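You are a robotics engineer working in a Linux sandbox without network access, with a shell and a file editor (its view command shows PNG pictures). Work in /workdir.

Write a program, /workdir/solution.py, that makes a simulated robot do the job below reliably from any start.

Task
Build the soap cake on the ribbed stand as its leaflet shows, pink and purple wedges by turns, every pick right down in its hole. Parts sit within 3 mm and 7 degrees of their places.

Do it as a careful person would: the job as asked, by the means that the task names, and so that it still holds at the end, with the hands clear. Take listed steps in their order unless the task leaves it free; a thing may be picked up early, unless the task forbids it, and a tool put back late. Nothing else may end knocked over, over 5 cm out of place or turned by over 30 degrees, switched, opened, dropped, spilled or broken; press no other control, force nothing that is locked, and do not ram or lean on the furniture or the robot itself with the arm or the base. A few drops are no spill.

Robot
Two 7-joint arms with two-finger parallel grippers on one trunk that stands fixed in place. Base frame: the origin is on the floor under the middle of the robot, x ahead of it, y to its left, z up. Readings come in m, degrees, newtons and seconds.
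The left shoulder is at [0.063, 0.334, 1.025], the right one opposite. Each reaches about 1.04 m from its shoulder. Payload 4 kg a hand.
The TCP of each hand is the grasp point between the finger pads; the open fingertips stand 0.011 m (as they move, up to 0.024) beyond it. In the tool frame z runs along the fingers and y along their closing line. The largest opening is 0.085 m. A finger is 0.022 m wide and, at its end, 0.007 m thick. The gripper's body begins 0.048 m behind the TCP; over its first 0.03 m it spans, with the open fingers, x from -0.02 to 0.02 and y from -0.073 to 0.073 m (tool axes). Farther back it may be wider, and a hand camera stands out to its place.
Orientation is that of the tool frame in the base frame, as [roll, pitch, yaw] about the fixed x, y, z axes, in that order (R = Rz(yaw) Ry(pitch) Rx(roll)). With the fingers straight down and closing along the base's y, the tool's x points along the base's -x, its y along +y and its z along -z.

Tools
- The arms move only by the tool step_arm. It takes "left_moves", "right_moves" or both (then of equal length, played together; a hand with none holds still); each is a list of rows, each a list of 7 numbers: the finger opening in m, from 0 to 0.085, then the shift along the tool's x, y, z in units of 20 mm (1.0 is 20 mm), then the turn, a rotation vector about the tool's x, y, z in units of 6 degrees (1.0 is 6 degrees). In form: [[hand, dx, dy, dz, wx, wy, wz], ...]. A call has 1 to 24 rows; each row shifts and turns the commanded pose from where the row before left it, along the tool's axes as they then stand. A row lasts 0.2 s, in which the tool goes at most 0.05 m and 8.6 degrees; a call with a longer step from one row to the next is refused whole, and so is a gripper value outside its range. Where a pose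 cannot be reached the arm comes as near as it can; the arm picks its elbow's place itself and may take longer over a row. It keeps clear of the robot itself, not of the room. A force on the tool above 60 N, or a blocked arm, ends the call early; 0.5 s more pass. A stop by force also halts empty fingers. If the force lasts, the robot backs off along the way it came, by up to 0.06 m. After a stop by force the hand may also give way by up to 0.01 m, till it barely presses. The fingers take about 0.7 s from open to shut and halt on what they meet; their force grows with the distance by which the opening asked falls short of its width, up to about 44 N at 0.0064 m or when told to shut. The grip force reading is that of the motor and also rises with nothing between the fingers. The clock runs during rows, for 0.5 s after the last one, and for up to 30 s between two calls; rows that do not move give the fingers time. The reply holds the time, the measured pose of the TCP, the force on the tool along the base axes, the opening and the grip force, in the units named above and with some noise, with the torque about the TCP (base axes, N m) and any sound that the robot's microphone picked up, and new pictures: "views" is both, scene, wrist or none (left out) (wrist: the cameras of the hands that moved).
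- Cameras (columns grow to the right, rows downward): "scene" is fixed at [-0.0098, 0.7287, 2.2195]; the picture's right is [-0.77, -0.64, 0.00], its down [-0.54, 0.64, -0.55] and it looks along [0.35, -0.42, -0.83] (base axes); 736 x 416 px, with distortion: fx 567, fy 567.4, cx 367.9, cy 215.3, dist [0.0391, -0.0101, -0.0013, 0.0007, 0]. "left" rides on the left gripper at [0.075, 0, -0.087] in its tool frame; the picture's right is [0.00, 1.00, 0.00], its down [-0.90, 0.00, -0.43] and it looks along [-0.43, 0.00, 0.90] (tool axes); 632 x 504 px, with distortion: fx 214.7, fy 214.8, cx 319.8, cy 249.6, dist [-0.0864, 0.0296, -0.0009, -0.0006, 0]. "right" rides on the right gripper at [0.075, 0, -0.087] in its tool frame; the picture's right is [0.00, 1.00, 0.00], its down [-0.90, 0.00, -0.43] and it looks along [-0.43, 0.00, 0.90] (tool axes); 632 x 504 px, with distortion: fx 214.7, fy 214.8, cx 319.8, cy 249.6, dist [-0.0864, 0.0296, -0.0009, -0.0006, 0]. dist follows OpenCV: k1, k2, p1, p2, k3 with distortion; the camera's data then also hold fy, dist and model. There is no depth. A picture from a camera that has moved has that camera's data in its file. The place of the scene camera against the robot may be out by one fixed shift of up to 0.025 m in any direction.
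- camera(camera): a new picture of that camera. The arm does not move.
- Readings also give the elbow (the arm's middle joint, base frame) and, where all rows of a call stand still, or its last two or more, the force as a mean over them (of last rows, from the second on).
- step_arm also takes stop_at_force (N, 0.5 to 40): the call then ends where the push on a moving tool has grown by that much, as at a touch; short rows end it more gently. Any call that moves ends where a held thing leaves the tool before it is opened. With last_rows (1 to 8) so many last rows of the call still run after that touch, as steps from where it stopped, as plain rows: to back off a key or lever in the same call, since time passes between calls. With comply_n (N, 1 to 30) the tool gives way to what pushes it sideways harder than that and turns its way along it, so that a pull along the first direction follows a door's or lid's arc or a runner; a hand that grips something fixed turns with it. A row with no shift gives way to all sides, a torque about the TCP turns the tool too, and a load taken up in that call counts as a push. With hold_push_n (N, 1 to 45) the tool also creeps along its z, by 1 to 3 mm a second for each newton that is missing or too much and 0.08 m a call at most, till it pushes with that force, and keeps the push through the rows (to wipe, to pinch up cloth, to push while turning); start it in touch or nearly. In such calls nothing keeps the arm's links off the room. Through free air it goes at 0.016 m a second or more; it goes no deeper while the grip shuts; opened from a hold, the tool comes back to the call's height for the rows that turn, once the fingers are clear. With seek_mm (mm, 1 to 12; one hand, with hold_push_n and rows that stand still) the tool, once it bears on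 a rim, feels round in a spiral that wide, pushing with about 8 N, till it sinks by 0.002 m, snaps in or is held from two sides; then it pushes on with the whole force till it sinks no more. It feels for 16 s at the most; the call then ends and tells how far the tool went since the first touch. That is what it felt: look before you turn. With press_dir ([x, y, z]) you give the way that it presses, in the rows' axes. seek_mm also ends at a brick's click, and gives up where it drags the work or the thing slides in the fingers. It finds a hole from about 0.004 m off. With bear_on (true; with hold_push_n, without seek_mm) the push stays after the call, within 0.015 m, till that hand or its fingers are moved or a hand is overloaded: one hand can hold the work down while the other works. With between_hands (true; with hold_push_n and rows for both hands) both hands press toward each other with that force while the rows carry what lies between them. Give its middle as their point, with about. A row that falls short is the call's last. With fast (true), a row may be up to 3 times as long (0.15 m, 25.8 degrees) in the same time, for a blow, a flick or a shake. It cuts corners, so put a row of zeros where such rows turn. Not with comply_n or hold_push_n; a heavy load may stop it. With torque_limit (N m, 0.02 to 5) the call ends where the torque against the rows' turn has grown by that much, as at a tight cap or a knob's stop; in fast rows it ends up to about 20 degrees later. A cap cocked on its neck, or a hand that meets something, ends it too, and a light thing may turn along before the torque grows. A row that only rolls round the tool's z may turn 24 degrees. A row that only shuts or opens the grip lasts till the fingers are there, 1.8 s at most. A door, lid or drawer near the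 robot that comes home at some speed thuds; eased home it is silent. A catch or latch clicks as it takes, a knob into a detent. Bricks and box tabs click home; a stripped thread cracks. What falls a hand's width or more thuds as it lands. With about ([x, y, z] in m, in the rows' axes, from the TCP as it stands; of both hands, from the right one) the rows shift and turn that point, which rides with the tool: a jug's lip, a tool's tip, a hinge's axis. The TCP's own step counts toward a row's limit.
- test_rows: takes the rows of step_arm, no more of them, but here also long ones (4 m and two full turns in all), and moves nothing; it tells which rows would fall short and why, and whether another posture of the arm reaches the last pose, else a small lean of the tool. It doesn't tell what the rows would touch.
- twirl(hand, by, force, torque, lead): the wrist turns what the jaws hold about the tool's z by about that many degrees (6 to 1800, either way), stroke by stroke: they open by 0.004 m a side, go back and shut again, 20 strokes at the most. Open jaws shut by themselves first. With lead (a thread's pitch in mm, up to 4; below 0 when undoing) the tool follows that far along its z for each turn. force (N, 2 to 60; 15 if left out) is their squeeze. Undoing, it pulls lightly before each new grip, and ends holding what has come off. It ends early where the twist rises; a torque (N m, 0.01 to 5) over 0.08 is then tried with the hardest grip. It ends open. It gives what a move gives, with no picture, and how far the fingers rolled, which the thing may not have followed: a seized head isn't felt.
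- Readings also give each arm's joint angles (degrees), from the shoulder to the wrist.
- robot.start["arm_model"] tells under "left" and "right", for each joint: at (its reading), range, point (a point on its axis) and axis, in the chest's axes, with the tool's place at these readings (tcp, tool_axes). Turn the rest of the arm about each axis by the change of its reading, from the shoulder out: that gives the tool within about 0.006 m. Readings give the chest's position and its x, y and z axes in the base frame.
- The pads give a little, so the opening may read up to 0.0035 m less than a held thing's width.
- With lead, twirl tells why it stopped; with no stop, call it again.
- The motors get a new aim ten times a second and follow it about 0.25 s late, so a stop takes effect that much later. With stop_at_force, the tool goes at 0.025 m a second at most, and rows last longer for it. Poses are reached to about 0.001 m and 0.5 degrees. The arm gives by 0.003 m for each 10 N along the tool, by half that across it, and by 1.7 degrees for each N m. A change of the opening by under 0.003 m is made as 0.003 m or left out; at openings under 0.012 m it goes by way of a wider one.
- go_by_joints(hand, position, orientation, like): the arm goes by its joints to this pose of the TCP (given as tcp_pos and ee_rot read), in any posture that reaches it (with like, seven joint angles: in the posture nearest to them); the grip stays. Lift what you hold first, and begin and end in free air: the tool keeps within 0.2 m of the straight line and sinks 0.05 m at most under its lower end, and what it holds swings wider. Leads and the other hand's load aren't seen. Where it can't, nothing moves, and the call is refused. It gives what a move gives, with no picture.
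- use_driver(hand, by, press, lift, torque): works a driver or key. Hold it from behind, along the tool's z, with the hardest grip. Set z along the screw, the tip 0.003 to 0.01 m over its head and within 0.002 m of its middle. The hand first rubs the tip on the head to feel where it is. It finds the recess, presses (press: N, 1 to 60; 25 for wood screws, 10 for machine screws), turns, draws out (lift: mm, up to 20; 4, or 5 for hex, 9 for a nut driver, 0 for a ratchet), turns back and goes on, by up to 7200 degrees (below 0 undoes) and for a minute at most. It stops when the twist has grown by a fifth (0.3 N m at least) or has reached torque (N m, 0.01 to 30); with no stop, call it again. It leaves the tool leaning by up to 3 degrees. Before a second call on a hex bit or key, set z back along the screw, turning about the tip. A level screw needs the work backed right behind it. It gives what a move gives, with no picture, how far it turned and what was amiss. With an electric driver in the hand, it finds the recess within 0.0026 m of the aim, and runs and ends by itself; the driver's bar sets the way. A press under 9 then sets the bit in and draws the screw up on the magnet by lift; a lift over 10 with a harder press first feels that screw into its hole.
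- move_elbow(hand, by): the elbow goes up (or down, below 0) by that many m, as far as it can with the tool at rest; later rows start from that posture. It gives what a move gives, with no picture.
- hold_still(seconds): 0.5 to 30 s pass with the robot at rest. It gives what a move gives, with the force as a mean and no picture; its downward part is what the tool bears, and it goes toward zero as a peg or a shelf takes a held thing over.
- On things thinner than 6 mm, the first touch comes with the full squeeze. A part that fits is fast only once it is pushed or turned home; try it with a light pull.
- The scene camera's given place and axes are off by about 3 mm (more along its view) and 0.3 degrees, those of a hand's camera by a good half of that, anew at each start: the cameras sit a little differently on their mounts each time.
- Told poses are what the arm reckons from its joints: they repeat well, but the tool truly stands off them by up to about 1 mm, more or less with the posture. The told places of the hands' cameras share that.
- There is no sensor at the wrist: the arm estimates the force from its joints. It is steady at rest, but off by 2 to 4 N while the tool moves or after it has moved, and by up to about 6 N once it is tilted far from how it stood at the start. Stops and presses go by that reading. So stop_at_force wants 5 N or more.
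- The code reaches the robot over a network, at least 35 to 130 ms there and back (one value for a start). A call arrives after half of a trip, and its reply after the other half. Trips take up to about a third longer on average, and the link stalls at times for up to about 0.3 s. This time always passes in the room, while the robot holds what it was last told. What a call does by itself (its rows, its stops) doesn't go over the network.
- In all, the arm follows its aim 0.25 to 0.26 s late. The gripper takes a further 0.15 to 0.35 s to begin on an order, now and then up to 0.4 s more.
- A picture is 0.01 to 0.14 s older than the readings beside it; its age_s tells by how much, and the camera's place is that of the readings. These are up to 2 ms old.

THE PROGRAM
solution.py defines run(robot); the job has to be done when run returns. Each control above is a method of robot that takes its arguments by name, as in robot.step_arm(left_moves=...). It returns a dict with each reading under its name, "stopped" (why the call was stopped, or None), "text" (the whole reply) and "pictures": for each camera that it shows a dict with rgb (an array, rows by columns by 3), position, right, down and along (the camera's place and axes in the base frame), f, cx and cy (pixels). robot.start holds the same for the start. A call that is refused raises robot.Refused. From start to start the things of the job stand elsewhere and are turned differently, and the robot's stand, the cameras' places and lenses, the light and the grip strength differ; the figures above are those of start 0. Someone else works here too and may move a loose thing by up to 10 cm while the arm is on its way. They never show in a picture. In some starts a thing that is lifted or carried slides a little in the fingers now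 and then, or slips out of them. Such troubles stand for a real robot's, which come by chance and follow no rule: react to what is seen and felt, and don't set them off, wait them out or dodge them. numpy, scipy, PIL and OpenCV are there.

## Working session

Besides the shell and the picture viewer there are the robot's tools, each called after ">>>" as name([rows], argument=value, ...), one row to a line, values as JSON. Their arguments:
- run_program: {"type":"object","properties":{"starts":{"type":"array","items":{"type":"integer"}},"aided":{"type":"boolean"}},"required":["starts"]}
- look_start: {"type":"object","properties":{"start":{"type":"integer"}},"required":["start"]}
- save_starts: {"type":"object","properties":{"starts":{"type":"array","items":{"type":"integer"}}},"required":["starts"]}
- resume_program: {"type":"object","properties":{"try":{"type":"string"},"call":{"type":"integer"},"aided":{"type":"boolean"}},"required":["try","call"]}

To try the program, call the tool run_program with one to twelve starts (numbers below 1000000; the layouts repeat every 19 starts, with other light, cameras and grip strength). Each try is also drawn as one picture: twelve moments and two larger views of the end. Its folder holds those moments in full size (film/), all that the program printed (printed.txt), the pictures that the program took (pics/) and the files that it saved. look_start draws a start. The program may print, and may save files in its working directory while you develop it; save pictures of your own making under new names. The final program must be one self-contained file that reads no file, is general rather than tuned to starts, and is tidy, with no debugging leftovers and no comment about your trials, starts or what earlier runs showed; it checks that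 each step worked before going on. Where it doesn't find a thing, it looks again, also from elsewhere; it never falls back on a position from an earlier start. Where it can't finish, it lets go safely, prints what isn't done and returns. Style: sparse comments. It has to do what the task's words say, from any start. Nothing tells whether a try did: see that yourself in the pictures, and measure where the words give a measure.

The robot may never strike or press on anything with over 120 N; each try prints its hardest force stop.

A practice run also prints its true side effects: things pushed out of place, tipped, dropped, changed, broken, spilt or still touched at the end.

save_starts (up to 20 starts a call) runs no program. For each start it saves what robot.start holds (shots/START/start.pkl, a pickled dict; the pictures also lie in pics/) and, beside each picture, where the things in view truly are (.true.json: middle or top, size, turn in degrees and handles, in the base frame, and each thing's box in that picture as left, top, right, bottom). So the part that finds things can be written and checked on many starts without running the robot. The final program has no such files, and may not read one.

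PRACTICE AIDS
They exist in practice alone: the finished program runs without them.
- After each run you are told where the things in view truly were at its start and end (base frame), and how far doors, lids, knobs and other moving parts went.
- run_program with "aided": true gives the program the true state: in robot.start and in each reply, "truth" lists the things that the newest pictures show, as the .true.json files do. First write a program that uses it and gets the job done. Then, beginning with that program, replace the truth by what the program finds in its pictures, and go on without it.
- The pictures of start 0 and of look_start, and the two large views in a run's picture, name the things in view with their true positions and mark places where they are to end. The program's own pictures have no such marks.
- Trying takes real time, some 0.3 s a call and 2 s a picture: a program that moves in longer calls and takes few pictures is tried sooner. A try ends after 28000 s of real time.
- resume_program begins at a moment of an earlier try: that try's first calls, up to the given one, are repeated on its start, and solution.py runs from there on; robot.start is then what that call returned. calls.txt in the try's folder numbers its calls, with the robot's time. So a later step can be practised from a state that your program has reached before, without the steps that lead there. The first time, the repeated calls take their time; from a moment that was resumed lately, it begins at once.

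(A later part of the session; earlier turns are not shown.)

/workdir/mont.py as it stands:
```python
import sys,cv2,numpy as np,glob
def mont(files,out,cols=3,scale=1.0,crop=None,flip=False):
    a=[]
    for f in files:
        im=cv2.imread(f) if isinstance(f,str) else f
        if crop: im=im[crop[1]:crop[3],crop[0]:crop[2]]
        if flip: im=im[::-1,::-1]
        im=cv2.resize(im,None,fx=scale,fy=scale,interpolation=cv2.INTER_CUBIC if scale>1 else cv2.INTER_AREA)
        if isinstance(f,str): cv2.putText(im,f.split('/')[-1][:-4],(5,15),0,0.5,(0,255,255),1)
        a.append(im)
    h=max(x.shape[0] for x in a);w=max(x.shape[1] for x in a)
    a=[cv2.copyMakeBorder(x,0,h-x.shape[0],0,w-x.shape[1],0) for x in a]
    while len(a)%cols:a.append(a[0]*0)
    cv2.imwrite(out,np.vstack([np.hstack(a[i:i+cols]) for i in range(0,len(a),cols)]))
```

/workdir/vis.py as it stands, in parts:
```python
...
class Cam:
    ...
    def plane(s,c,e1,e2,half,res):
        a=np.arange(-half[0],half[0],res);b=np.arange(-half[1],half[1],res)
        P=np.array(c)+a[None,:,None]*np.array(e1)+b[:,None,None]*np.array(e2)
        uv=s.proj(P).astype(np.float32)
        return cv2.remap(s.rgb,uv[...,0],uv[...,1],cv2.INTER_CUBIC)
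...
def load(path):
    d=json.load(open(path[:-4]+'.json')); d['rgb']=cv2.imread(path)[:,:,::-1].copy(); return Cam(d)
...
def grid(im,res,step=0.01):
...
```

View /workdir/v/a.png

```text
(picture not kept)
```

```bash
cd /workdir; cat > base.py <<'EOF'
import numpy as np, cv2, pickle, time
from scipy.spatial.transform import Rotation as Rot
np.set_printoptions(precision=4,suppress=True,linewidth=170)
OUT = np.diag([1., -1., -1.])
CAM = np.array([0.075,0,-0.087])
def unit(v): v=np.asarray(v,float); return v/np.linalg.norm(v)
def turn(v): return Rot.from_rotvec(np.radians(v)).as_matrix()
def rz(a): return turn([0,0,a])
def wrap(a): return (a+180)%360-180
def attitude(lean, yaw):
    return turn([lean[1],-lean[0],0])@rz(yaw)@OUT
def split(R):
    z=R[:,2]; h=np.hypot(z[0],z[1])
    lean=z[:2]/max(h,1e-9)*np.degrees(np.arctan2(h,-z[2]))
    x=turn([lean[1],-lean[0],0]).T@R[:,0]
    return lean,np.degrees(np.arctan2(x[1],x[0]))
def pose(head,tilt,yaw=None):
    h=np.radians(head); return attitude(tilt*np.array([np.cos(h),np.sin(h)]), head if yaw is None else yaw)
class Arm:
    def __init__(s, robot, name):
        s.robot, s.name = robot, name; s.side=1 if name=='left' else -1
        s.sh=np.array([0.06,0.33*s.side,1.025])
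        s.take(robot.start); s.grip = 0.085
    def take(s, r):
        s.r = r
        s.p = np.array(r[s.name+'_tcp_pos']); s.R = Rot.from_euler('xyz', r[s.name+'_ee_rot'], degrees=True).as_matrix()
        s.w = r[s.name+'_gripper_width']; s.F = np.array(r[s.name+'_force']); s.q=np.array(r[s.name+'_joint angles'])
    def joints(s,p,R):
        w=np.array(p)-0.3095*R[:,2]-s.sh; d=np.linalg.norm(w); a,b=0.4208,0.3143
        az=np.degrees(np.arctan2(w[1],w[0]))
        j4=np.degrees(np.arccos(np.clip((d*d-a*a-b*b)/(2*a*b),-1,1)))
        j2=np.degrees(np.arccos(w[2]/d)-np.arccos(np.clip((d*d+a*a-b*b)/(2*a*d),-1,1)))
        M=(rz(az)@turn([0,j2+j4,0])).T@R@rz(180)
        j5,j6,j7=Rot.from_matrix(M).as_euler('ZYZ',degrees=True)
        return d,np.array([-s.side*az,j2,0,j4,s.side*j5,j6,s.side*j7])
    def heading(s,p,R):
        w=np.array(p)-0.3095*R[:,2]-s.sh; az=np.degrees(np.arctan2(w[1],w[0]))
        l,y=split(R); return l,az+wrap(y-az)
    def rows(s, p, R, step=0.04, ang=8):
        l0,y0=s.heading(s.p,s.R);l1,y1=s.heading(p,R)
        n = max(1, int(np.ceil(max(np.linalg.norm(p-s.p)/step, (np.linalg.norm(l1-l0)+abs(y1-y0))/ang))))
        out = []; Rk = s.R
        for k in range(1,n+1):
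            Rn=attitude(l0+(l1-l0)*k/n,y0+(y1-y0)*k/n)
            out.append([s.grip]+list(Rk.T@(p-s.p)/n/0.02)+list(np.degrees(Rot.from_matrix(Rk.T@Rn).as_rotvec())/6))
            Rk = Rn
        return [[float(x) for x in r] for r in out]
    def play(s, rows, **kw):
        for i in range(0, len(rows), 24):
            r = s.robot.step_arm(**{s.name+'_moves': rows[i:i+24]}, **kw); s.take(r)
            if r['stopped']: print('stopped', r['stopped']); break
        return r
    def err(s,p,R): return f"err {((s.p-p)*1000).round(1)} {np.degrees(Rot.from_matrix(R.T@s.R).as_rotvec()).round(1)} t {s.r['time_s']}"
    def go(s, p, R=None, step=0.04, rest=0, **kw):
        p = np.array(p, float); R = s.R if R is None else R
        r = s.play(s.rows(p, R, step)+[[s.grip,0,0,0,0,0,0]]*rest, **kw)
        d,q=s.joints(p,R)
        print(s.name, p.round(3), s.err(p,R), s.q.round(0), round(d,3), q.round(0))
        return r
    def home(s,p,R):
        d,q=s.joints(p,R)
        r=s.robot.go_by_joints(hand=s.name,position=[float(x) for x in p],orientation=Rot.from_matrix(R).as_euler('xyz',degrees=True).tolist(),like=q.tolist()); s.take(r)
        print('home',s.name,s.err(p,R),s.q.round(0),q.round(0),r['stopped'])
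    def jaw(s, w):
        s.grip = w; return s.play([[w,0,0,0,0,0,0]])
LOG=[]
def snap(robot, arms, name, tag=''):
    h = robot.hold_still(seconds=0.5)
    r = robot.camera(camera=name); pic = r['pictures'][name]
    for a in arms: a.take(h)
    LOG.append(dict(tag=tag, name=name, pic=pic, read={k:v for k,v in h.items() if k not in('pictures','text')}, truth=r.get('truth')))
    return r
def dump(): pickle.dump(LOG, open('log.pkl','wb'))
EOF
cat > ex1.py <<'EOF'
def run(robot):
    L, R = Arm(robot,'left'), Arm(robot,'right')
    A=[L,R]
    def S(a,tag=''): snap(robot,A,a.name,tag)
    def view(arm,target,dist,Rm,off=5,tag=''):
        d = Rm@np.array([-np.sin(np.radians(off)),0,np.cos(np.radians(off))])
        arm.go(np.array(target)-dist*d-Rm@CAM, Rm); S(arm,tag)
    L.home([0.5,0.35,1.03],pose(0,0)); R.home([0.5,-0.35,1.03],pose(0,0))
    L.go([0.55,0.3,1.0],pose(0,10)); S(L,'over')
    c=[0.69,0.065,0.775]
    for head,tilt,yaw in ((-20,20,-20),(-20,35,-20),(-20,25,-90),(-20,25,-140),(-20,25,50),(-20,25,110),(-60,35,-60),(20,35,20)):
        view(L,c,0.18,pose(head,tilt,yaw),off=5,tag='stand')
    Rm=pose(0,20)
    p=np.array([0.637,0.285,0.85])
    L.go(p,Rm)
    for k in range(2):
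        L.take(robot.hold_still(seconds=0.5)); print('hold',L.err(p,Rm))
    for k in range(2):
        L.play([[L.grip,0,0,0,0,0,0]]); print('zero',L.err(p,Rm))
    for k in range(3): L.go(p,Rm)
    for d in ([0.0003,0,0],[0.0006,0,0],[0.0006,0.0005,0],[0,0,0.002],[0,0,-0.01],[0,0,-0.02]): L.go(p+d,Rm)
    Rm=pose(0,0)
    p=np.array([0.637,0.285,0.758+0.002+0.024])
    L.go(p+[0,0,0.05],Rm); L.jaw(0.05)
    L.go(p,Rm,step=0.01); L.go(p,Rm)
    r=L.jaw(0.0); S(L,'grip')
    L.go(p+[0,0,0.03],Rm,step=0.01)
    q=np.array([0.6,0.1,0.97])
    L.go(q,Rm); S(L,'held')
    tgt=q+[0,0,-0.025]
    R.go([0.55,-0.2,1.0],pose(60,50))
    view(R,tgt+[0,0,0.06],0.25,pose(70,65),off=0,tag='far')
    view(R,tgt,0.16,pose(70,80),off=0,tag='mid')
    view(R,tgt,0.10,pose(70,88),off=-8,tag='near')
    for k in (-20,25,70):
        L.go(q,pose(0,0,k)); S(R,'spin')
    view(R,tgt+[0,0,0.06],0.22,pose(70,75),off=0,tag='far')
    L.go(q,pose(0,0,-20)); S(R,'spin')
    dump()
EOF
cat base.py ex1.py > solution.py
```

```text
(no output)
```

>>> run_program(starts=[0], aided=true)

```text
start 0: the program ran to its end; ended at 106 s after 80 calls; force stops 0; side effects: cake peony pink1 is still touched; picture: runs/006_start0/film.png
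truly, at the start (base frame, m): pink soap wedge middle [0.534, 0.138, 0.762], turned -44.0 degrees; cream soap peony middle [0.828, 0.152, 0.755], turned -80.0 degrees; pink soap wedge middle [0.551, 0.222, 0.762], turned 178.0 degrees; cream soap peony middle [0.637, 0.285, 0.761], turned -23.0 degrees; pink soap wedge middle [0.547, 0.297, 0.762], turned 3.0 degrees; cream soap peony middle [0.79, 0.314, 0.755], turned -73.0 degrees; pink soap wedge middle [0.555, 0.373, 0.762], turned 176.0 degrees; cream soap peony middle [0.703, 0.282, 0.761], turned 117.0 degrees; purple soap wedge middle [0.547, -0.017, 0.762], turned -2.0 degrees; red soap peony middle [0.73, -0.248, 0.753], turned -45.0 degrees; purple soap wedge middle [0.551, -0.092, 0.762], turned 178.0 degrees; red soap peony middle [0.652, -0.272, 0.752], turned 26.0 degrees; purple soap wedge middle [0.546, -0.17, 0.762], turned 1.0 degrees; red soap peony middle [0.52, -0.252, 0.755], turned 108.0 degrees; purple soap wedge middle [0.509, -0.332, 0.762], turned 40.0 degrees; red soap peony middle [0.829, -0.179, 0.755], turned 88.0 degrees
truly, at the end (base frame, m): pink soap wedge middle [0.534, 0.138, 0.763], turned -44.0 degrees; cream soap peony middle [0.828, 0.152, 0.755], turned -80.0 degrees; pink soap wedge middle [0.551, 0.222, 0.762], turned 178.0 degrees; cream soap peony middle [0.6, 0.099, 0.948], turned -58.0 degrees; pink soap wedge middle [0.547, 0.297, 0.762], turned 3.0 degrees; cream soap peony middle [0.79, 0.314, 0.755], turned -73.0 degrees; pink soap wedge middle [0.555, 0.373, 0.762], turned 176.0 degrees; cream soap peony middle [0.703, 0.282, 0.761], turned 117.0 degrees; purple soap wedge middle [0.547, -0.017, 0.762], turned -2.0 degrees; red soap peony middle [0.73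, -0.248, 0.753], turned -45.0 degrees; purple soap wedge middle [0.551, -0.092, 0.762], turned 178.0 degrees; red soap peony middle [0.652, -0.272, 0.752], turned 26.0 degrees; purple soap wedge middle [0.546, -0.17, 0.762], turned 1.0 degrees; red soap peony middle [0.52, -0.252, 0.755], turned 108.0 degrees; purple soap wedge middle [0.509, -0.332, 0.762], turned 40.0 degrees; red soap peony middle [0.829, -0.179, 0.755], turned 88.0 degrees
0. 26. -5.] 0.488 [ 5. 37.  0. 98.  4. 25. -9.]
left [0.637 0.285 0.852] err [-0.7  0.6  0.1] [ 0.5 -0.1 -0.3] t 65.0 [ 8. 36.  3. 98.  1. 26. -7.] 0.488 [ 5. 36.  0. 98.  4. 25. -9.]
left [0.637 0.285 0.84 ] err [ 0.1 -0.6  0.1] [-0.   0.2  0.1] t 65.7 [ 7. 37.  2. 99.  1. 23. -6.] 0.485 [ 5. 38.  0. 99.  5. 24. -9.]
left [0.637 0.285 0.83 ] err [-0.7 -0.3  0. ] [-0.   0.2  0.1] t 66.5 [  7.  38.   2. 100.   1.  22.  -6.] 0.483 [  5.  39.   0.  99.   5.  22. -10.]
left [0.637 0.285 0.834] err [1.2 0.1 0.3] [-0.1 -0.3  0.1] t 67.8 [ 5. 48.  1. 73. -1. 59. -4.] 0.591 [ 4. 48.  0. 74.  0. 58. -4.]
left [0.637 0.285 0.784] err [-0.1  0.   0.3] [-0.1  0.3  0.1] t 70.7 [ 5. 52.  1. 76. -1. 52. -4.] 0.583 [ 4. 52.  0. 76. -0. 52. -4.]
left [0.637 0.285 0.784] err [-0.1  0.   0.3] [0.3 0.  0.1] t 71.5 [ 5. 52.  1. 76. -0. 52. -4.] 0.583 [ 4. 52.  0. 76. -0. 52. -4.]
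left [0.637 0.285 0.814] err [-0.3  0.3 -0.5] [-0.1 -0.1 -0.2] t 75.5 [ 5. 49.  1. 75. -1. 56. -4.] 0.587 [ 4. 49.  0. 75.  0. 56. -4.]
left [0.6  0.1  0.97] err [0.3 0.7 1.6] [ 0.  -0.  -0.2] t 77.5 [ 23.  41.   1.  60.  -1.  79. -23.] 0.64 [ 23.  41.   0.  60.  -0.  79. -23.]
right [ 0.55 -0.2   1.  ] err [ 0.7 -0.4  0.1] [ 0.   0.  -0.3] t 82.1 [-35.  25. -32. 112. -57.  40. 112.] 0.417 [-11.  21.   0. 113. -68.  52. 119.]
right [ 0.539 -0.069  1.006] err [-0.6  0.4  0.1] [-0.3  0.1  0.2] t 83.5 [-32.  38. -47. 116. -80.  33. 138.] 0.399 [ -0.  29.   0. 116. -90.  59. 141.]
right [0.571 0.02  0.884] err [-0.1 -0.1  0.1] [ 0.1  0.  -0. ] t 86.6 [   0.   59.  -12.  112. -114.   67.  175.] 0.421 [   9.   58.    0.  112. -117.   75.  171.]
right [0.595 0.086 0.857] err [ 0.6 -0.1 -0.4] [0.  0.  0.1] t 88.9 [  11.   69.   -7.  101. -122.   77.  175.] 0.474 [  16.   69.    0.  101. -126.   82.  172.]
left [0.6  0.1  0.97] err [0.2 0.3 0.5] [-0.1 -0.1 -0. ] t 91.4 [21. 42. -4. 59.  2. 79. -4.] 0.64 [23. 41.  0. 60. -0. 79. -3.]
left [0.6  0.1  0.97] err [-0.1 -0.3  0. ] [-0.1  0.1  0.2] t 94.3 [ 26.  41.   7.  60.  -4.  79. -45.] 0.64 [ 23.  41.   0.  60.  -0.  79. -48.]
left [0.6  0.1  0.97] err [0.1 0.  0.5] [ 0.1  0.  -0. ] t 97.5 [ 31.  42.  17.  60. -11.  80. -86.] 0.64 [ 23.  41.   0.  60.   0.  79. -93.]
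right [ 0.549 -0.039  0.967] err [-0.2  0.2 -0.3] [-0.1 -0.1 -0.1] t 100.4 [   2.   41.    1.  118. -105.   69.  160.] 0.388 [   1.   41.    0.  118. -105.   69.  160.]
left [0.6  0.1  0.97] err [0.1 0.5 0. ] [ 0.1  0.2 -0.2] t 104.5 [21. 41. -4. 60.  2. 78. -5.] 0.64 [23. 41.  0. 60. -0. 79. -3.]
```

```bash
cd /workdir; cat $(ls -d runs/* | tail -1)/printed.txt | cut -c1-190 | tr -s ' '
```

```text
home left err [-0.1 -0.3 0. ] [-0.2 0.1 -0.2] t 8.8 [-2. 19. 1. 86. -1. 74. 3.] [-3. 19. 0. 86. -0. 75. 3.] None
home right err [ 0.2 -0.2 0.4] [ 0. -0.1 0.1] t 16.6 [-3. 19. -0. 86. 0. 75. 3.] [-3. 19. 0. 86. 0. 75. 3.] None
left [0.55 0.3 1. ] err [ 0. -0.4 -0.1] [ 0.2 -0.5 0.3] t 17.5 [ 4. 20. 0. 91. 1. 59. -4.] 0.519 [ 4. 20. 0. 91. 1. 59. -4.]
left [0.608 0.095 0.841] err [ 0.7 0.3 -0.8] [ 0.1 0.2 -0.2] t 20.7 [ 22. 39. -2. 95. 7. 26. -10.] 0.502 [24. 39. 0. 95. 3. 26. -6.]
left [0.595 0.1 0.817] err [ 5.6 -3.9 12.4] [-0.9 1.5 -0.9] t 23.1 [ 28. 38. 5. 114. 8. -9. -14.] 0.407 [ 25. 39. 0. 115. 162. 9. -166.]
left [0.655 0.137 0.85 ] err [ -5.7 3.1 -12.2] [-1.2 -1.6 0.4] t 27.0 [ 2. 44. -25. 94. 40. 27. 39.] 0.506 [17. 40. 0. 94. -3. 21. 75.]
left [0.696 0.117 0.871] err [ 0. 0.1 -0.2] [-0.2 -0.3 0.1] t 30.2 [ -3. 50. -40. 82. 50. 39. 86.] 0.555 [ 18. 43. 0. 83. -2. 29. 123.]
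left [0.617 0.032 0.85 ] err [-0.2 0.1 -0.6] [-0.4 -0.3 0. ] t 36.7 [ 36. 40. 11. 93. -8. 22. -73.] 0.513 [ 30. 40. 0. 93. 11. 23. -90.]
left [0.67 0.024 0.875] err [ 0. -1. 0.1] [0.1 0. 0.2] t 40.2 [ 43. 46. 27. 80. -28. 35. -117.] 0.568 [ 28. 44. 0. 80. 7. 32. -143.]
left [0.639 0.153 0.817] err [0.3 0.6 0.4] [ 0.1 -0.1 0.2] t 47.5 [-26. 57. -49. 96. 28. 21. 36.] 0.493 [ 3. 46. 0. 97. -63. 33. 110.]
left [0.595 0.03 0.817] err [-0.6 -0.5 0.7] [-0.2 -0.1 -0.3] t 52.5 [ 69. 54. 43. 93. -5. 25. -61.] 0.517 [ 44. 48. 0. 92. 56. 38. -109.]
left [0.637 0.285 0.85 ] err [-0.2 -0.8 0.8] [-0.2 0.2 0.2] t 55.7 [ 7. 36. 2. 99. 1. 25. -6.] 0.487 [ 5. 37. 0. 98. 4. 25. -9.]
hold err [-0.2 -0.4 0.3] [-0. 0.2 0.1] t 56.7
hold err [-0.2 -0.4 0.4] [-0. 0.2 0.1] t 57.8
zero err [-0.2 -0.4 0.4] [-0. 0.2 0.1] t 58.6
zero err [-0.2 -0.4 0.4] [-0. 0.2 0.1] t 59.4
left [0.637 0.285 0.85 ] err [ 0.8 0.1 -0.3] [ 0.2 -0.1 0.2] t 60.3 [ 7. 37. 3. 98. 1. 25. -6.] 0.487 [ 5. 37. 0. 98. 4. 25. -9.]
left [0.637 0.285 0.85 ] err [-0.7 0.4 0.6] [-0.2 -0.2 -0.6] t 61.0 [ 6. 36. 2. 98. 0. 25. -6.] 0.487 [ 5. 37. 0. 98. 4. 25. -9.]
left [0.637 0.285 0.85 ] err [-0.1 -0.1 -0.2] [-0. 0.2 0.1] t 61.8 [ 7. 36. 2. 99. 1. 25. -6.] 0.487 [ 5. 37. 0. 98. 4. 25. -9.]
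left [0.637 0.285 0.85 ] err [ 0.5 0.2 -0.2] [ 0.3 -0.1 0.2] t 62.6 [ 7. 37. 3. 98. 1. 26. -6.] 0.488 [ 5. 37. 0. 98. 4. 25. -9.]
left [0.638 0.285 0.85 ] err [ 0.2 0.2 -0.1] [-0. 0.2 0.1] t 63.4 [ 7. 36. 2. 98. 1. 25. -6.] 0.488 [ 5. 37. 0. 98. 4. 25. -9.]
left [0.638 0.286 0.85 ] err [ 0.5 -0.4 0.3] [-0.4 -0.2 -0. ] t 64.2 [ 6. 37. 2. 98. 0. 26. -5.] 0.488 [ 5. 37. 0. 98. 4. 25. -9.]
left [0.637 0.285 0.852] err [-0.7 0.6 0.1] [ 0.5 -0.1 -0.3] t 65.0 [ 8. 36. 3. 98. 1. 26. -7.] 0.488 [ 5. 36. 0. 98. 4. 25. -9.]
left [0.637 0.285 0.84 ] err [ 0.1 -0.6 0.1] [-0. 0.2 0.1] t 65.7 [ 7. 37. 2. 99. 1. 23. -6.] 0.485 [ 5. 38. 0. 99. 5. 24. -9.]
left [0.637 0.285 0.83 ] err [-0.7 -0.3 0. ] [-0. 0.2 0.1] t 66.5 [ 7. 38. 2. 100. 1. 22. -6.] 0.483 [ 5. 39. 0. 99. 5. 22. -10.]
left [0.637 0.285 0.834] err [1.2 0.1 0.3] [-0.1 -0.3 0.1] t 67.8 [ 5. 48. 1. 73. -1. 59. -4.] 0.591 [ 4. 48. 0. 74. 0. 58. -4.]
left [0.637 0.285 0.784] err [-0.1 0. 0.3] [-0.1 0.3 0.1] t 70.7 [ 5. 52. 1. 76. -1. 52. -4.] 0.583 [ 4. 52. 0. 76. -0. 52. -4.]
left [0.637 0.285 0.784] err [-0.1 0. 0.3] [0.3 0. 0.1] t 71.5 [ 5. 52. 1. 76. -0. 52. -4.] 0.583 [ 4. 52. 0. 76. -0. 52. -4.]
left [0.637 0.285 0.814] err [-0.3 0.3 -0.5] [-0.1 -0.1 -0.2] t 75.5 [ 5. 49. 1. 75. -1. 56. -4.] 0.587 [ 4. 49. 0. 75. 0. 56. -4.]
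left [0.6 0.1 0.97] err [0.3 0.7 1.6] [ 0. -0. -0.2] t 77.5 [ 23. 41. 1. 60. -1. 79. -23.] 0.64 [ 23. 41. 0. 60. -0. 79. -23.]
right [ 0.55 -0.2 1. ] err [ 0.7 -0.4 0.1] [ 0. 0. -0.3] t 82.1 [-35. 25. -32. 112. -57. 40. 112.] 0.417 [-11. 21. 0. 113. -68. 52. 119.]
right [ 0.539 -0.069 1.006] err [-0.6 0.4 0.1] [-0.3 0.1 0.2] t 83.5 [-32. 38. -47. 116. -80. 33. 138.] 0.399 [ -0. 29. 0. 116. -90. 59. 141.]
right [0.571 0.02 0.884] err [-0.1 -0.1 0.1] [ 0.1 0. -0. ] t 86.6 [ 0. 59. -12. 112. -114. 67. 175.] 0.421 [ 9. 58. 0. 112. -117. 75. 171.]
right [0.595 0.086 0.857] err [ 0.6 -0.1 -0.4] [0. 0. 0.1] t 88.9 [ 11. 69. -7. 101. -122. 77. 175.] 0.474 [ 16. 69. 0. 101. -126. 82. 172.]
left [0.6 0.1 0.97] err [0.2 0.3 0.5] [-0.1 -0.1 -0. ] t 91.4 [21. 42. -4. 59. 2. 79. -4.] 0.64 [23. 41. 0. 60. -0. 79. -3.]
left [0.6 0.1 0.97] err [-0.1 -0.3 0. ] [-0.1 0.1 0.2] t 94.3 [ 26. 41. 7. 60. -4. 79. -45.] 0.64 [ 23. 41. 0. 60. -0. 79. -48.]
left [0.6 0.1 0.97] err [0.1 0. 0.5] [ 0.1 0. -0. ] t 97.5 [ 31. 42. 17. 60. -11. 80. -86.] 0.64 [ 23. 41. 0. 60. 0. 79. -93.]
right [ 0.549 -0.039 0.967] err [-0.2 0.2 -0.3] [-0.1 -0.1 -0.1] t 100.4 [ 2. 41. 1. 118. -105. 69. 160.] 0.388 [ 1. 41. 0. 118. -105. 69. 160.]
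left [0.6 0.1 0.97] err [0.1 0.5 0. ] [ 0.1 0.2 -0.2] t 104.5 [21. 41. -4. 60. 2. 78. -5.] 0.64 [23. 41. 0. 60. -0. 79. -3.]
```

```bash
cd /workdir; python - <<'EOF'
from vis import *
import pickle
from scipy.spatial.transform import Rotation as Rot
G=pickle.load(open('runs/006_start0/log.pkl','rb'))
print([(i,g['tag']) for i,g in enumerate(G)])
def tool(g,h='left'):
    d=g['read'];return np.array(d[h+'_tcp_pos']),Rot.from_euler('xyz',d[h+'_ee_rot'],degrees=True).as_matrix()
def gam(im,g=0.55): return (255*(im/255.)**g).astype(np.uint8)
ims=[]
g=G[-1];p,R=tool(g);c=Cam(g['pic'])
a=grid(gam(c.plane(p-R[:,2]*0.085+R[:,0]*0.02,R[:,0],R[:,2],(0.11,0.135),0.0003)),0.0003,0.01)
g=G[-2];p,R=tool(g);c=Cam(g['pic'])
b=grid(gam(c.plane(p+R[:,2]*0.0,-R[:,1],R[:,2],(0.05,0.054),0.00012)),0.00012,0.005)
mont([a,b],'v/a.png',2)
mont([G[i]['pic']['rgb'][:,:,::-1] for i in (0,1,5,10,12,13)],'v/b.png',3,1)
EOF
```

```text
[(0, 'over'), (1, 'stand'), (2, 'stand'), (3, 'stand'), (4, 'stand'), (5, 'stand'), (6, 'stand'), (7, 'stand'), (8, 'stand'), (9, 'grip'), (10, 'held'), (11, 'far'), (12, 'mid'), (13, 'near'), (14, 'spin'), (15, 'spin'), (16, 'spin'), (17, 'far'), (18, 'spin')]
```

View /workdir/v/a.png

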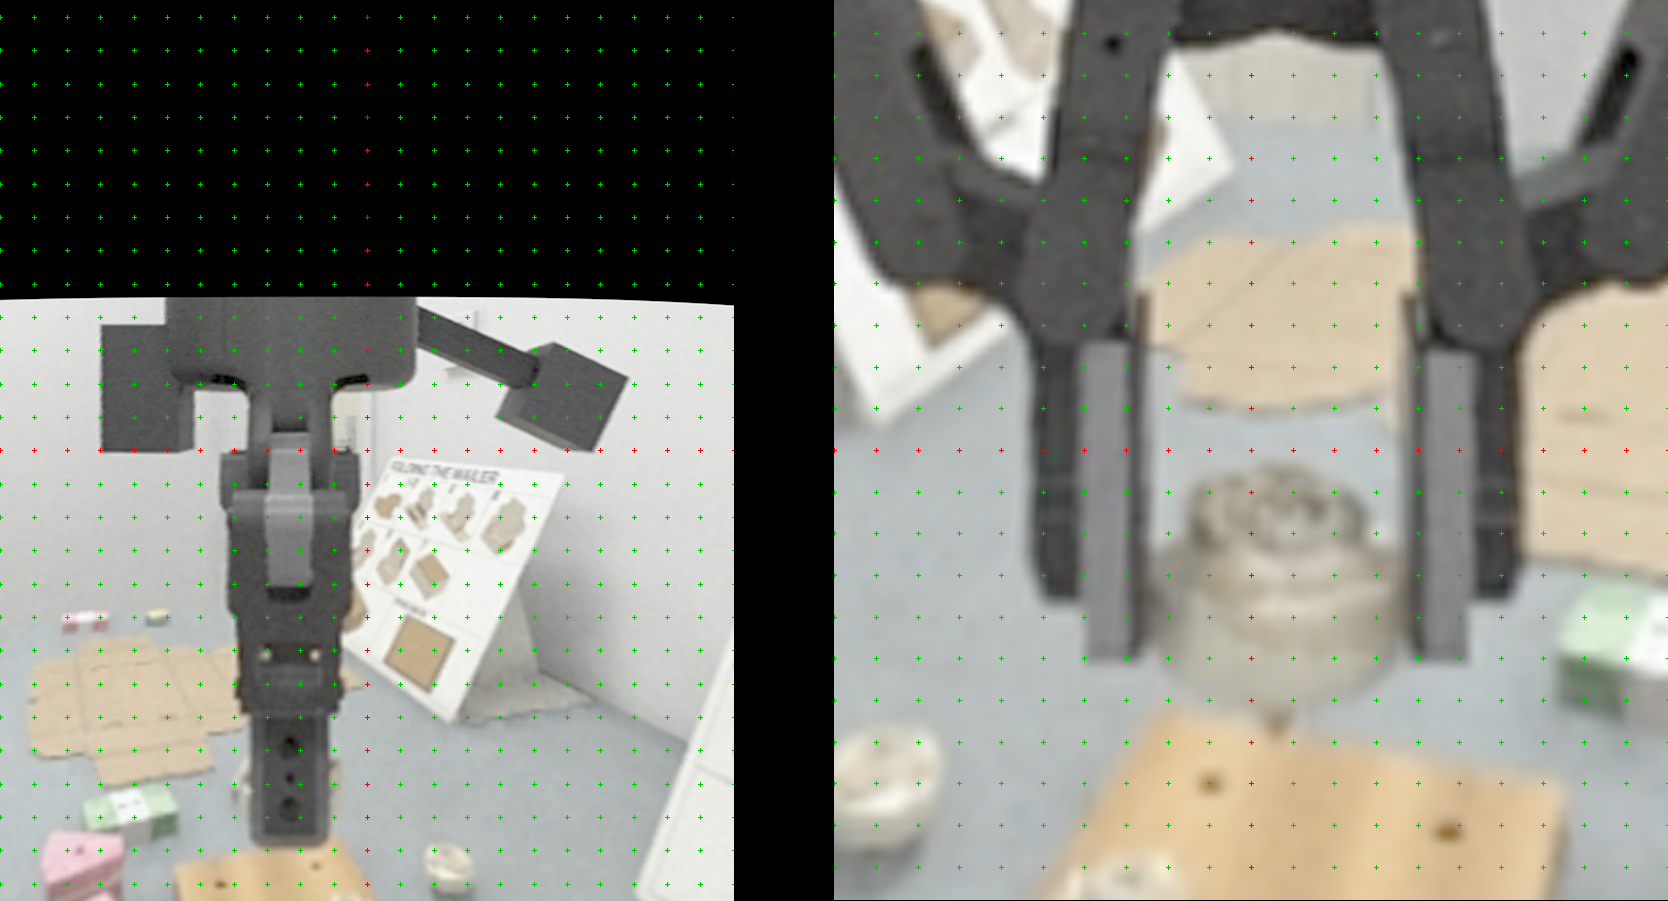

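View /workdir/v/b.png

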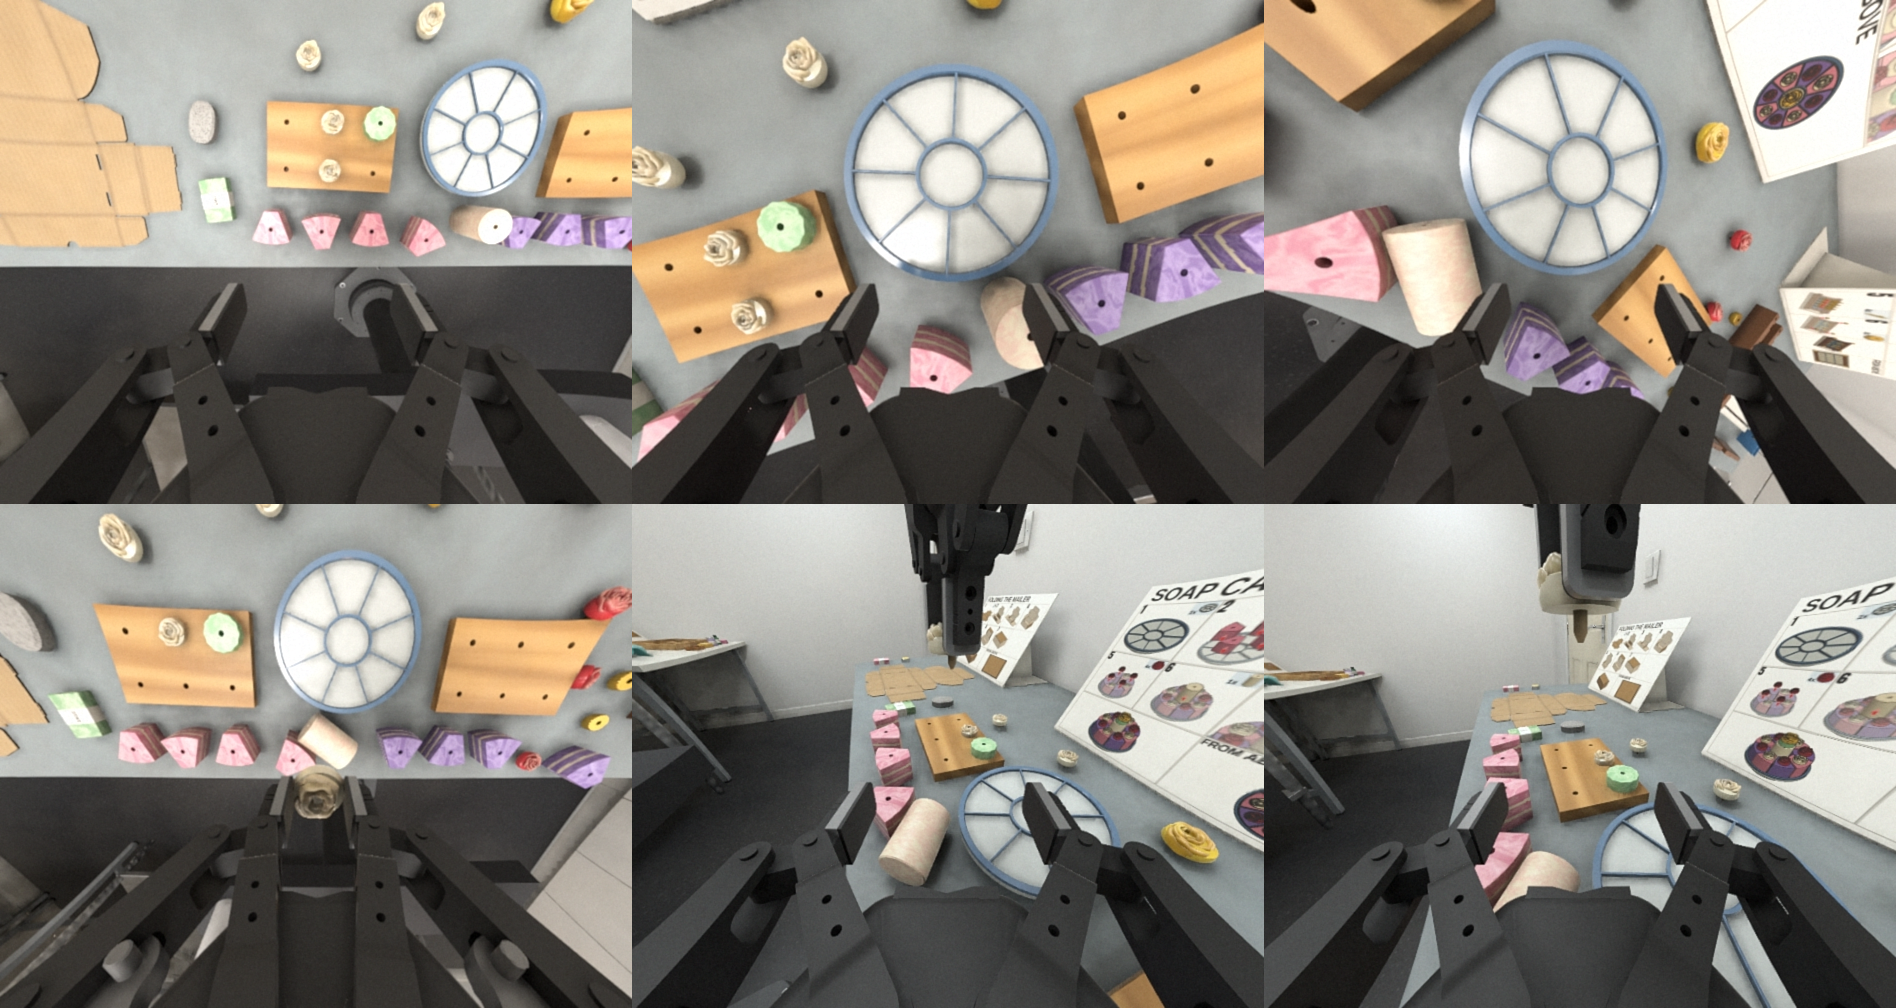

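```bash
cd /workdir; python - <<'EOF'
from vis import *
import pickle
from scipy.spatial.transform import Rotation as Rot
np.set_printoptions(precision=2,suppress=True,linewidth=150)
G=pickle.load(open('runs/006_start0/log.pkl','rb'))
for i,g in enumerate(G[:14]):
    c=Cam(g['pic']);h=g['name'];d=g['read']
    p=np.array(d[h+'_tcp_pos']);R=Rot.from_euler('xyz',d[h+'_ee_rot'],degrees=True).as_matrix()
    o=R.T@(c.p-p)*1000-[75,0,-87]
    a=np.radians(25.6);N=np.array([[0,1,0],[-np.cos(a),0,-np.sin(a)],[-np.sin(a),0,np.cos(a)]]).T
    print(i,h,'tool',o,'base',R@o,np.degrees(Rot.from_matrix(N.T@R.T@c.R).as_rotvec()),sorted({t['name'][:6] for t in g['truth']}))
for t in G[2]['truth']+G[3]['truth']:
    if t['name'][:3] in('big','rib'): print(t)
def tool(g,h='left'):
    d=g['read'];return np.array(d[h+'_tcp_pos']),Rot.from_euler('xyz',d[h+'_ee_rot'],degrees=True).as_matrix()
ims=[]
for i in (13,14,16):
    g=G[i];p,R=tool(g);c=Cam(g['pic']);P=p+R[:,2]*0.026
    d=P-c.p;d[2]=0;d/=np.linalg.norm(d);e1=np.cross(d,[0,0,1])
    im=c.plane(P,e1,[0,0,-1],(0.03,0.03),0.0001);ims.append(grid((255*(im/255.)**0.7).astype(np.uint8),0.0001,0.005))
mont(ims,'v/a.png',3)
EOF
```

```text
0 left tool [-0.88 -0.51  0.55] base [-0.77  0.51 -0.69] [ 0.14  0.03 -0.12] ['cream ', 'pink s', 'purple', 'red so']
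1 left tool [-1.11 -0.15  0.35] base [-0.81  0.45 -0.72] [ 0.16 -0.02 -0.13] ['cream ', 'pink s', 'purple', 'red so']
2 left tool [-1.31 -0.33 -0.07] base [-0.92  0.68 -0.73] [ 0.17 -0.   -0.12] ['cream ', 'pink s', 'purple', 'red so']
3 left tool [-0.6   0.92  0.24] base [-0.74  0.55 -0.64] [ 0.1  -0.01 -0.12] ['cream ', 'pink s', 'purple', 'red so']
4 left tool [ 0.07  1.56 -0.06] base [-0.96  1.11 -0.53] [ 0.08 -0.08 -0.09] ['cream ', 'pink s', 'purple', 'red so']
5 left tool [ 0.03 -1.29 -0.  ] base [-0.86  0.82 -0.51] [ 0.11  0.09 -0.01] ['cream ', 'pink s', 'purple', 'red so']
6 left tool [ 1.06 -0.8   0.14] base [-0.94  0.67 -0.67] [ 0.04  0.05 -0.03] ['cream ', 'pink s', 'purple', 'red so']
7 left tool [-1.24 -0.14 -0.18] base [-0.44  1.04 -0.56] [ 0.21 -0.01 -0.04] ['cream ', 'pink s', 'purple', 'red so']
8 left tool [-0.76 -0.77  0.15] base [-0.76  0.54 -0.56] [ 0.16 -0.   -0.13] ['cream ', 'pink s', 'purple', 'red so']
9 left tool [-0.2  -0.38  0.7 ] base [-0.2   0.39 -0.7 ] [ 0.11  0.09 -0.06] ['cream ', 'pink s', 'purple', 'red so']
10 left tool [-0.55 -0.44  0.87] base [-0.55  0.43 -0.87] [ 0.17  0.02 -0.07] ['cream ', 'pink s', 'purple', 'red so']
11 right tool [ 0.37 -0.57  0.23] base [-0.41  0.54  0.24] [ 0.12 -0.01 -0.08] ['cream ', 'pink s', 'purple', 'red so']
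12 right tool [-0.04 -0.58  0.75] base [-0.3   0.89 -0.17] [ 0.1  -0.07 -0.1 ] ['cream ', 'pink s', 'purple', 'red so']
13 right tool [-0.03 -0.5   0.47] base [-0.31  0.61 -0.04] [ 0.05 -0.04 -0.07] ['cream ', 'pink s', 'purple', 'red so']
```

View /workdir/v/a.png

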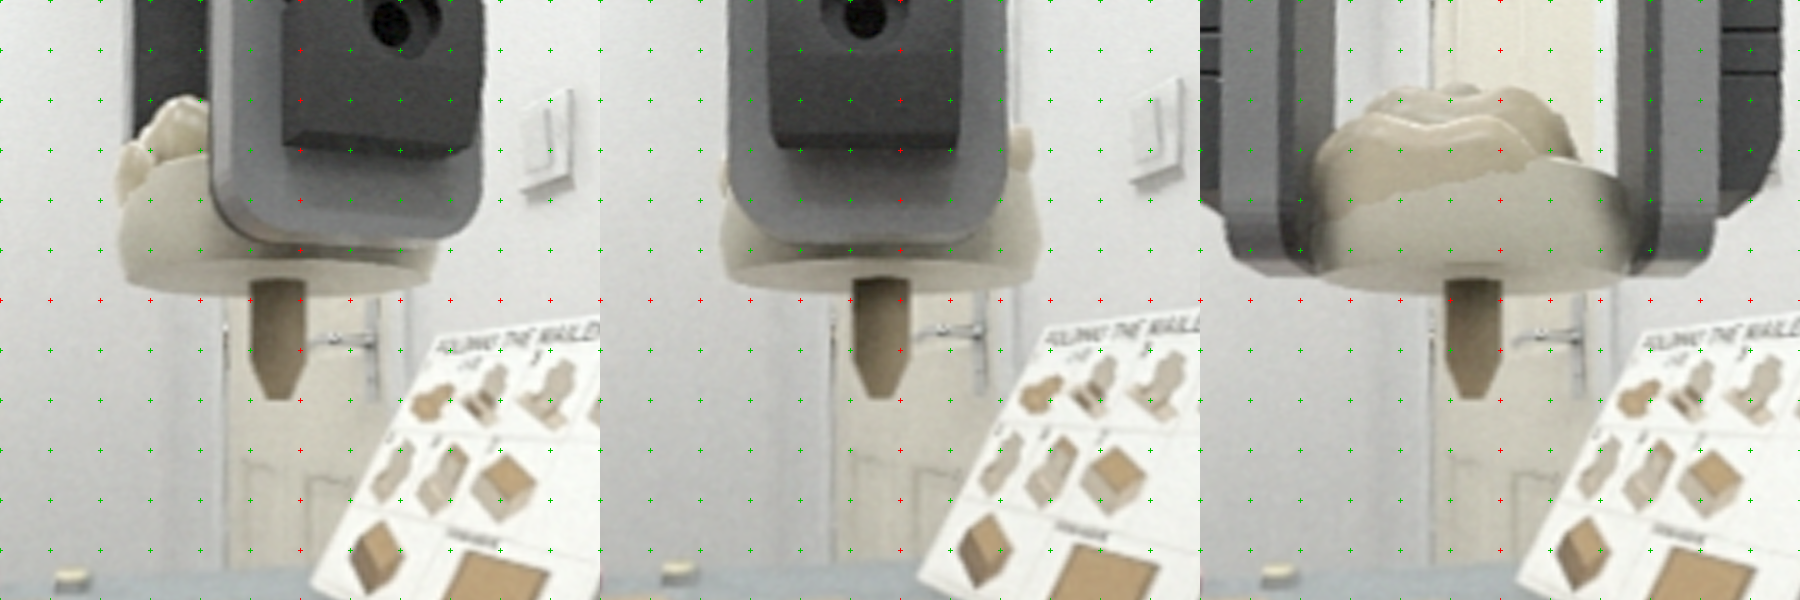

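```bash
cd /workdir; cat > ex1.py <<'EOF'
def run(robot):
    L, R = Arm(robot,'left'), Arm(robot,'right')
    log=[]
    def keep(r,name):
        log.append(dict(name=name,pic=r['pictures'][name],read={k:v for k,v in r.items() if k not in('pictures','text','truth')},truth=r.get('truth')))
    keep(robot.start,'left');keep(robot.start,'right')
    L.home([0.5,0.48,0.98],pose(0,15)); R.home([0.5,-0.48,0.98],pose(0,15))
    for a in (L,R):
        for x,y,z,t in ((0.53,0.48,0.93,15),(0.53,0.28,0.93,15),(0.53,0.09,0.93,15),(0.72,0.09,0.9,22),(0.72,0.28,0.9,22),(0.72,0.48,0.9,22)):
            r=a.go([x,y*a.side,z],pose(0,t),rest=2,views='wrist'); keep(r,a.name)
    pickle.dump(log,open('log.pkl','wb'))
EOF
sed -i 's/^        print(s.name, p.round(3).*$/        pass/; s/^        print(.home.*$/        pass/' base.py
cat base.py ex1.py > solution.py
```

```text
(no output)
```

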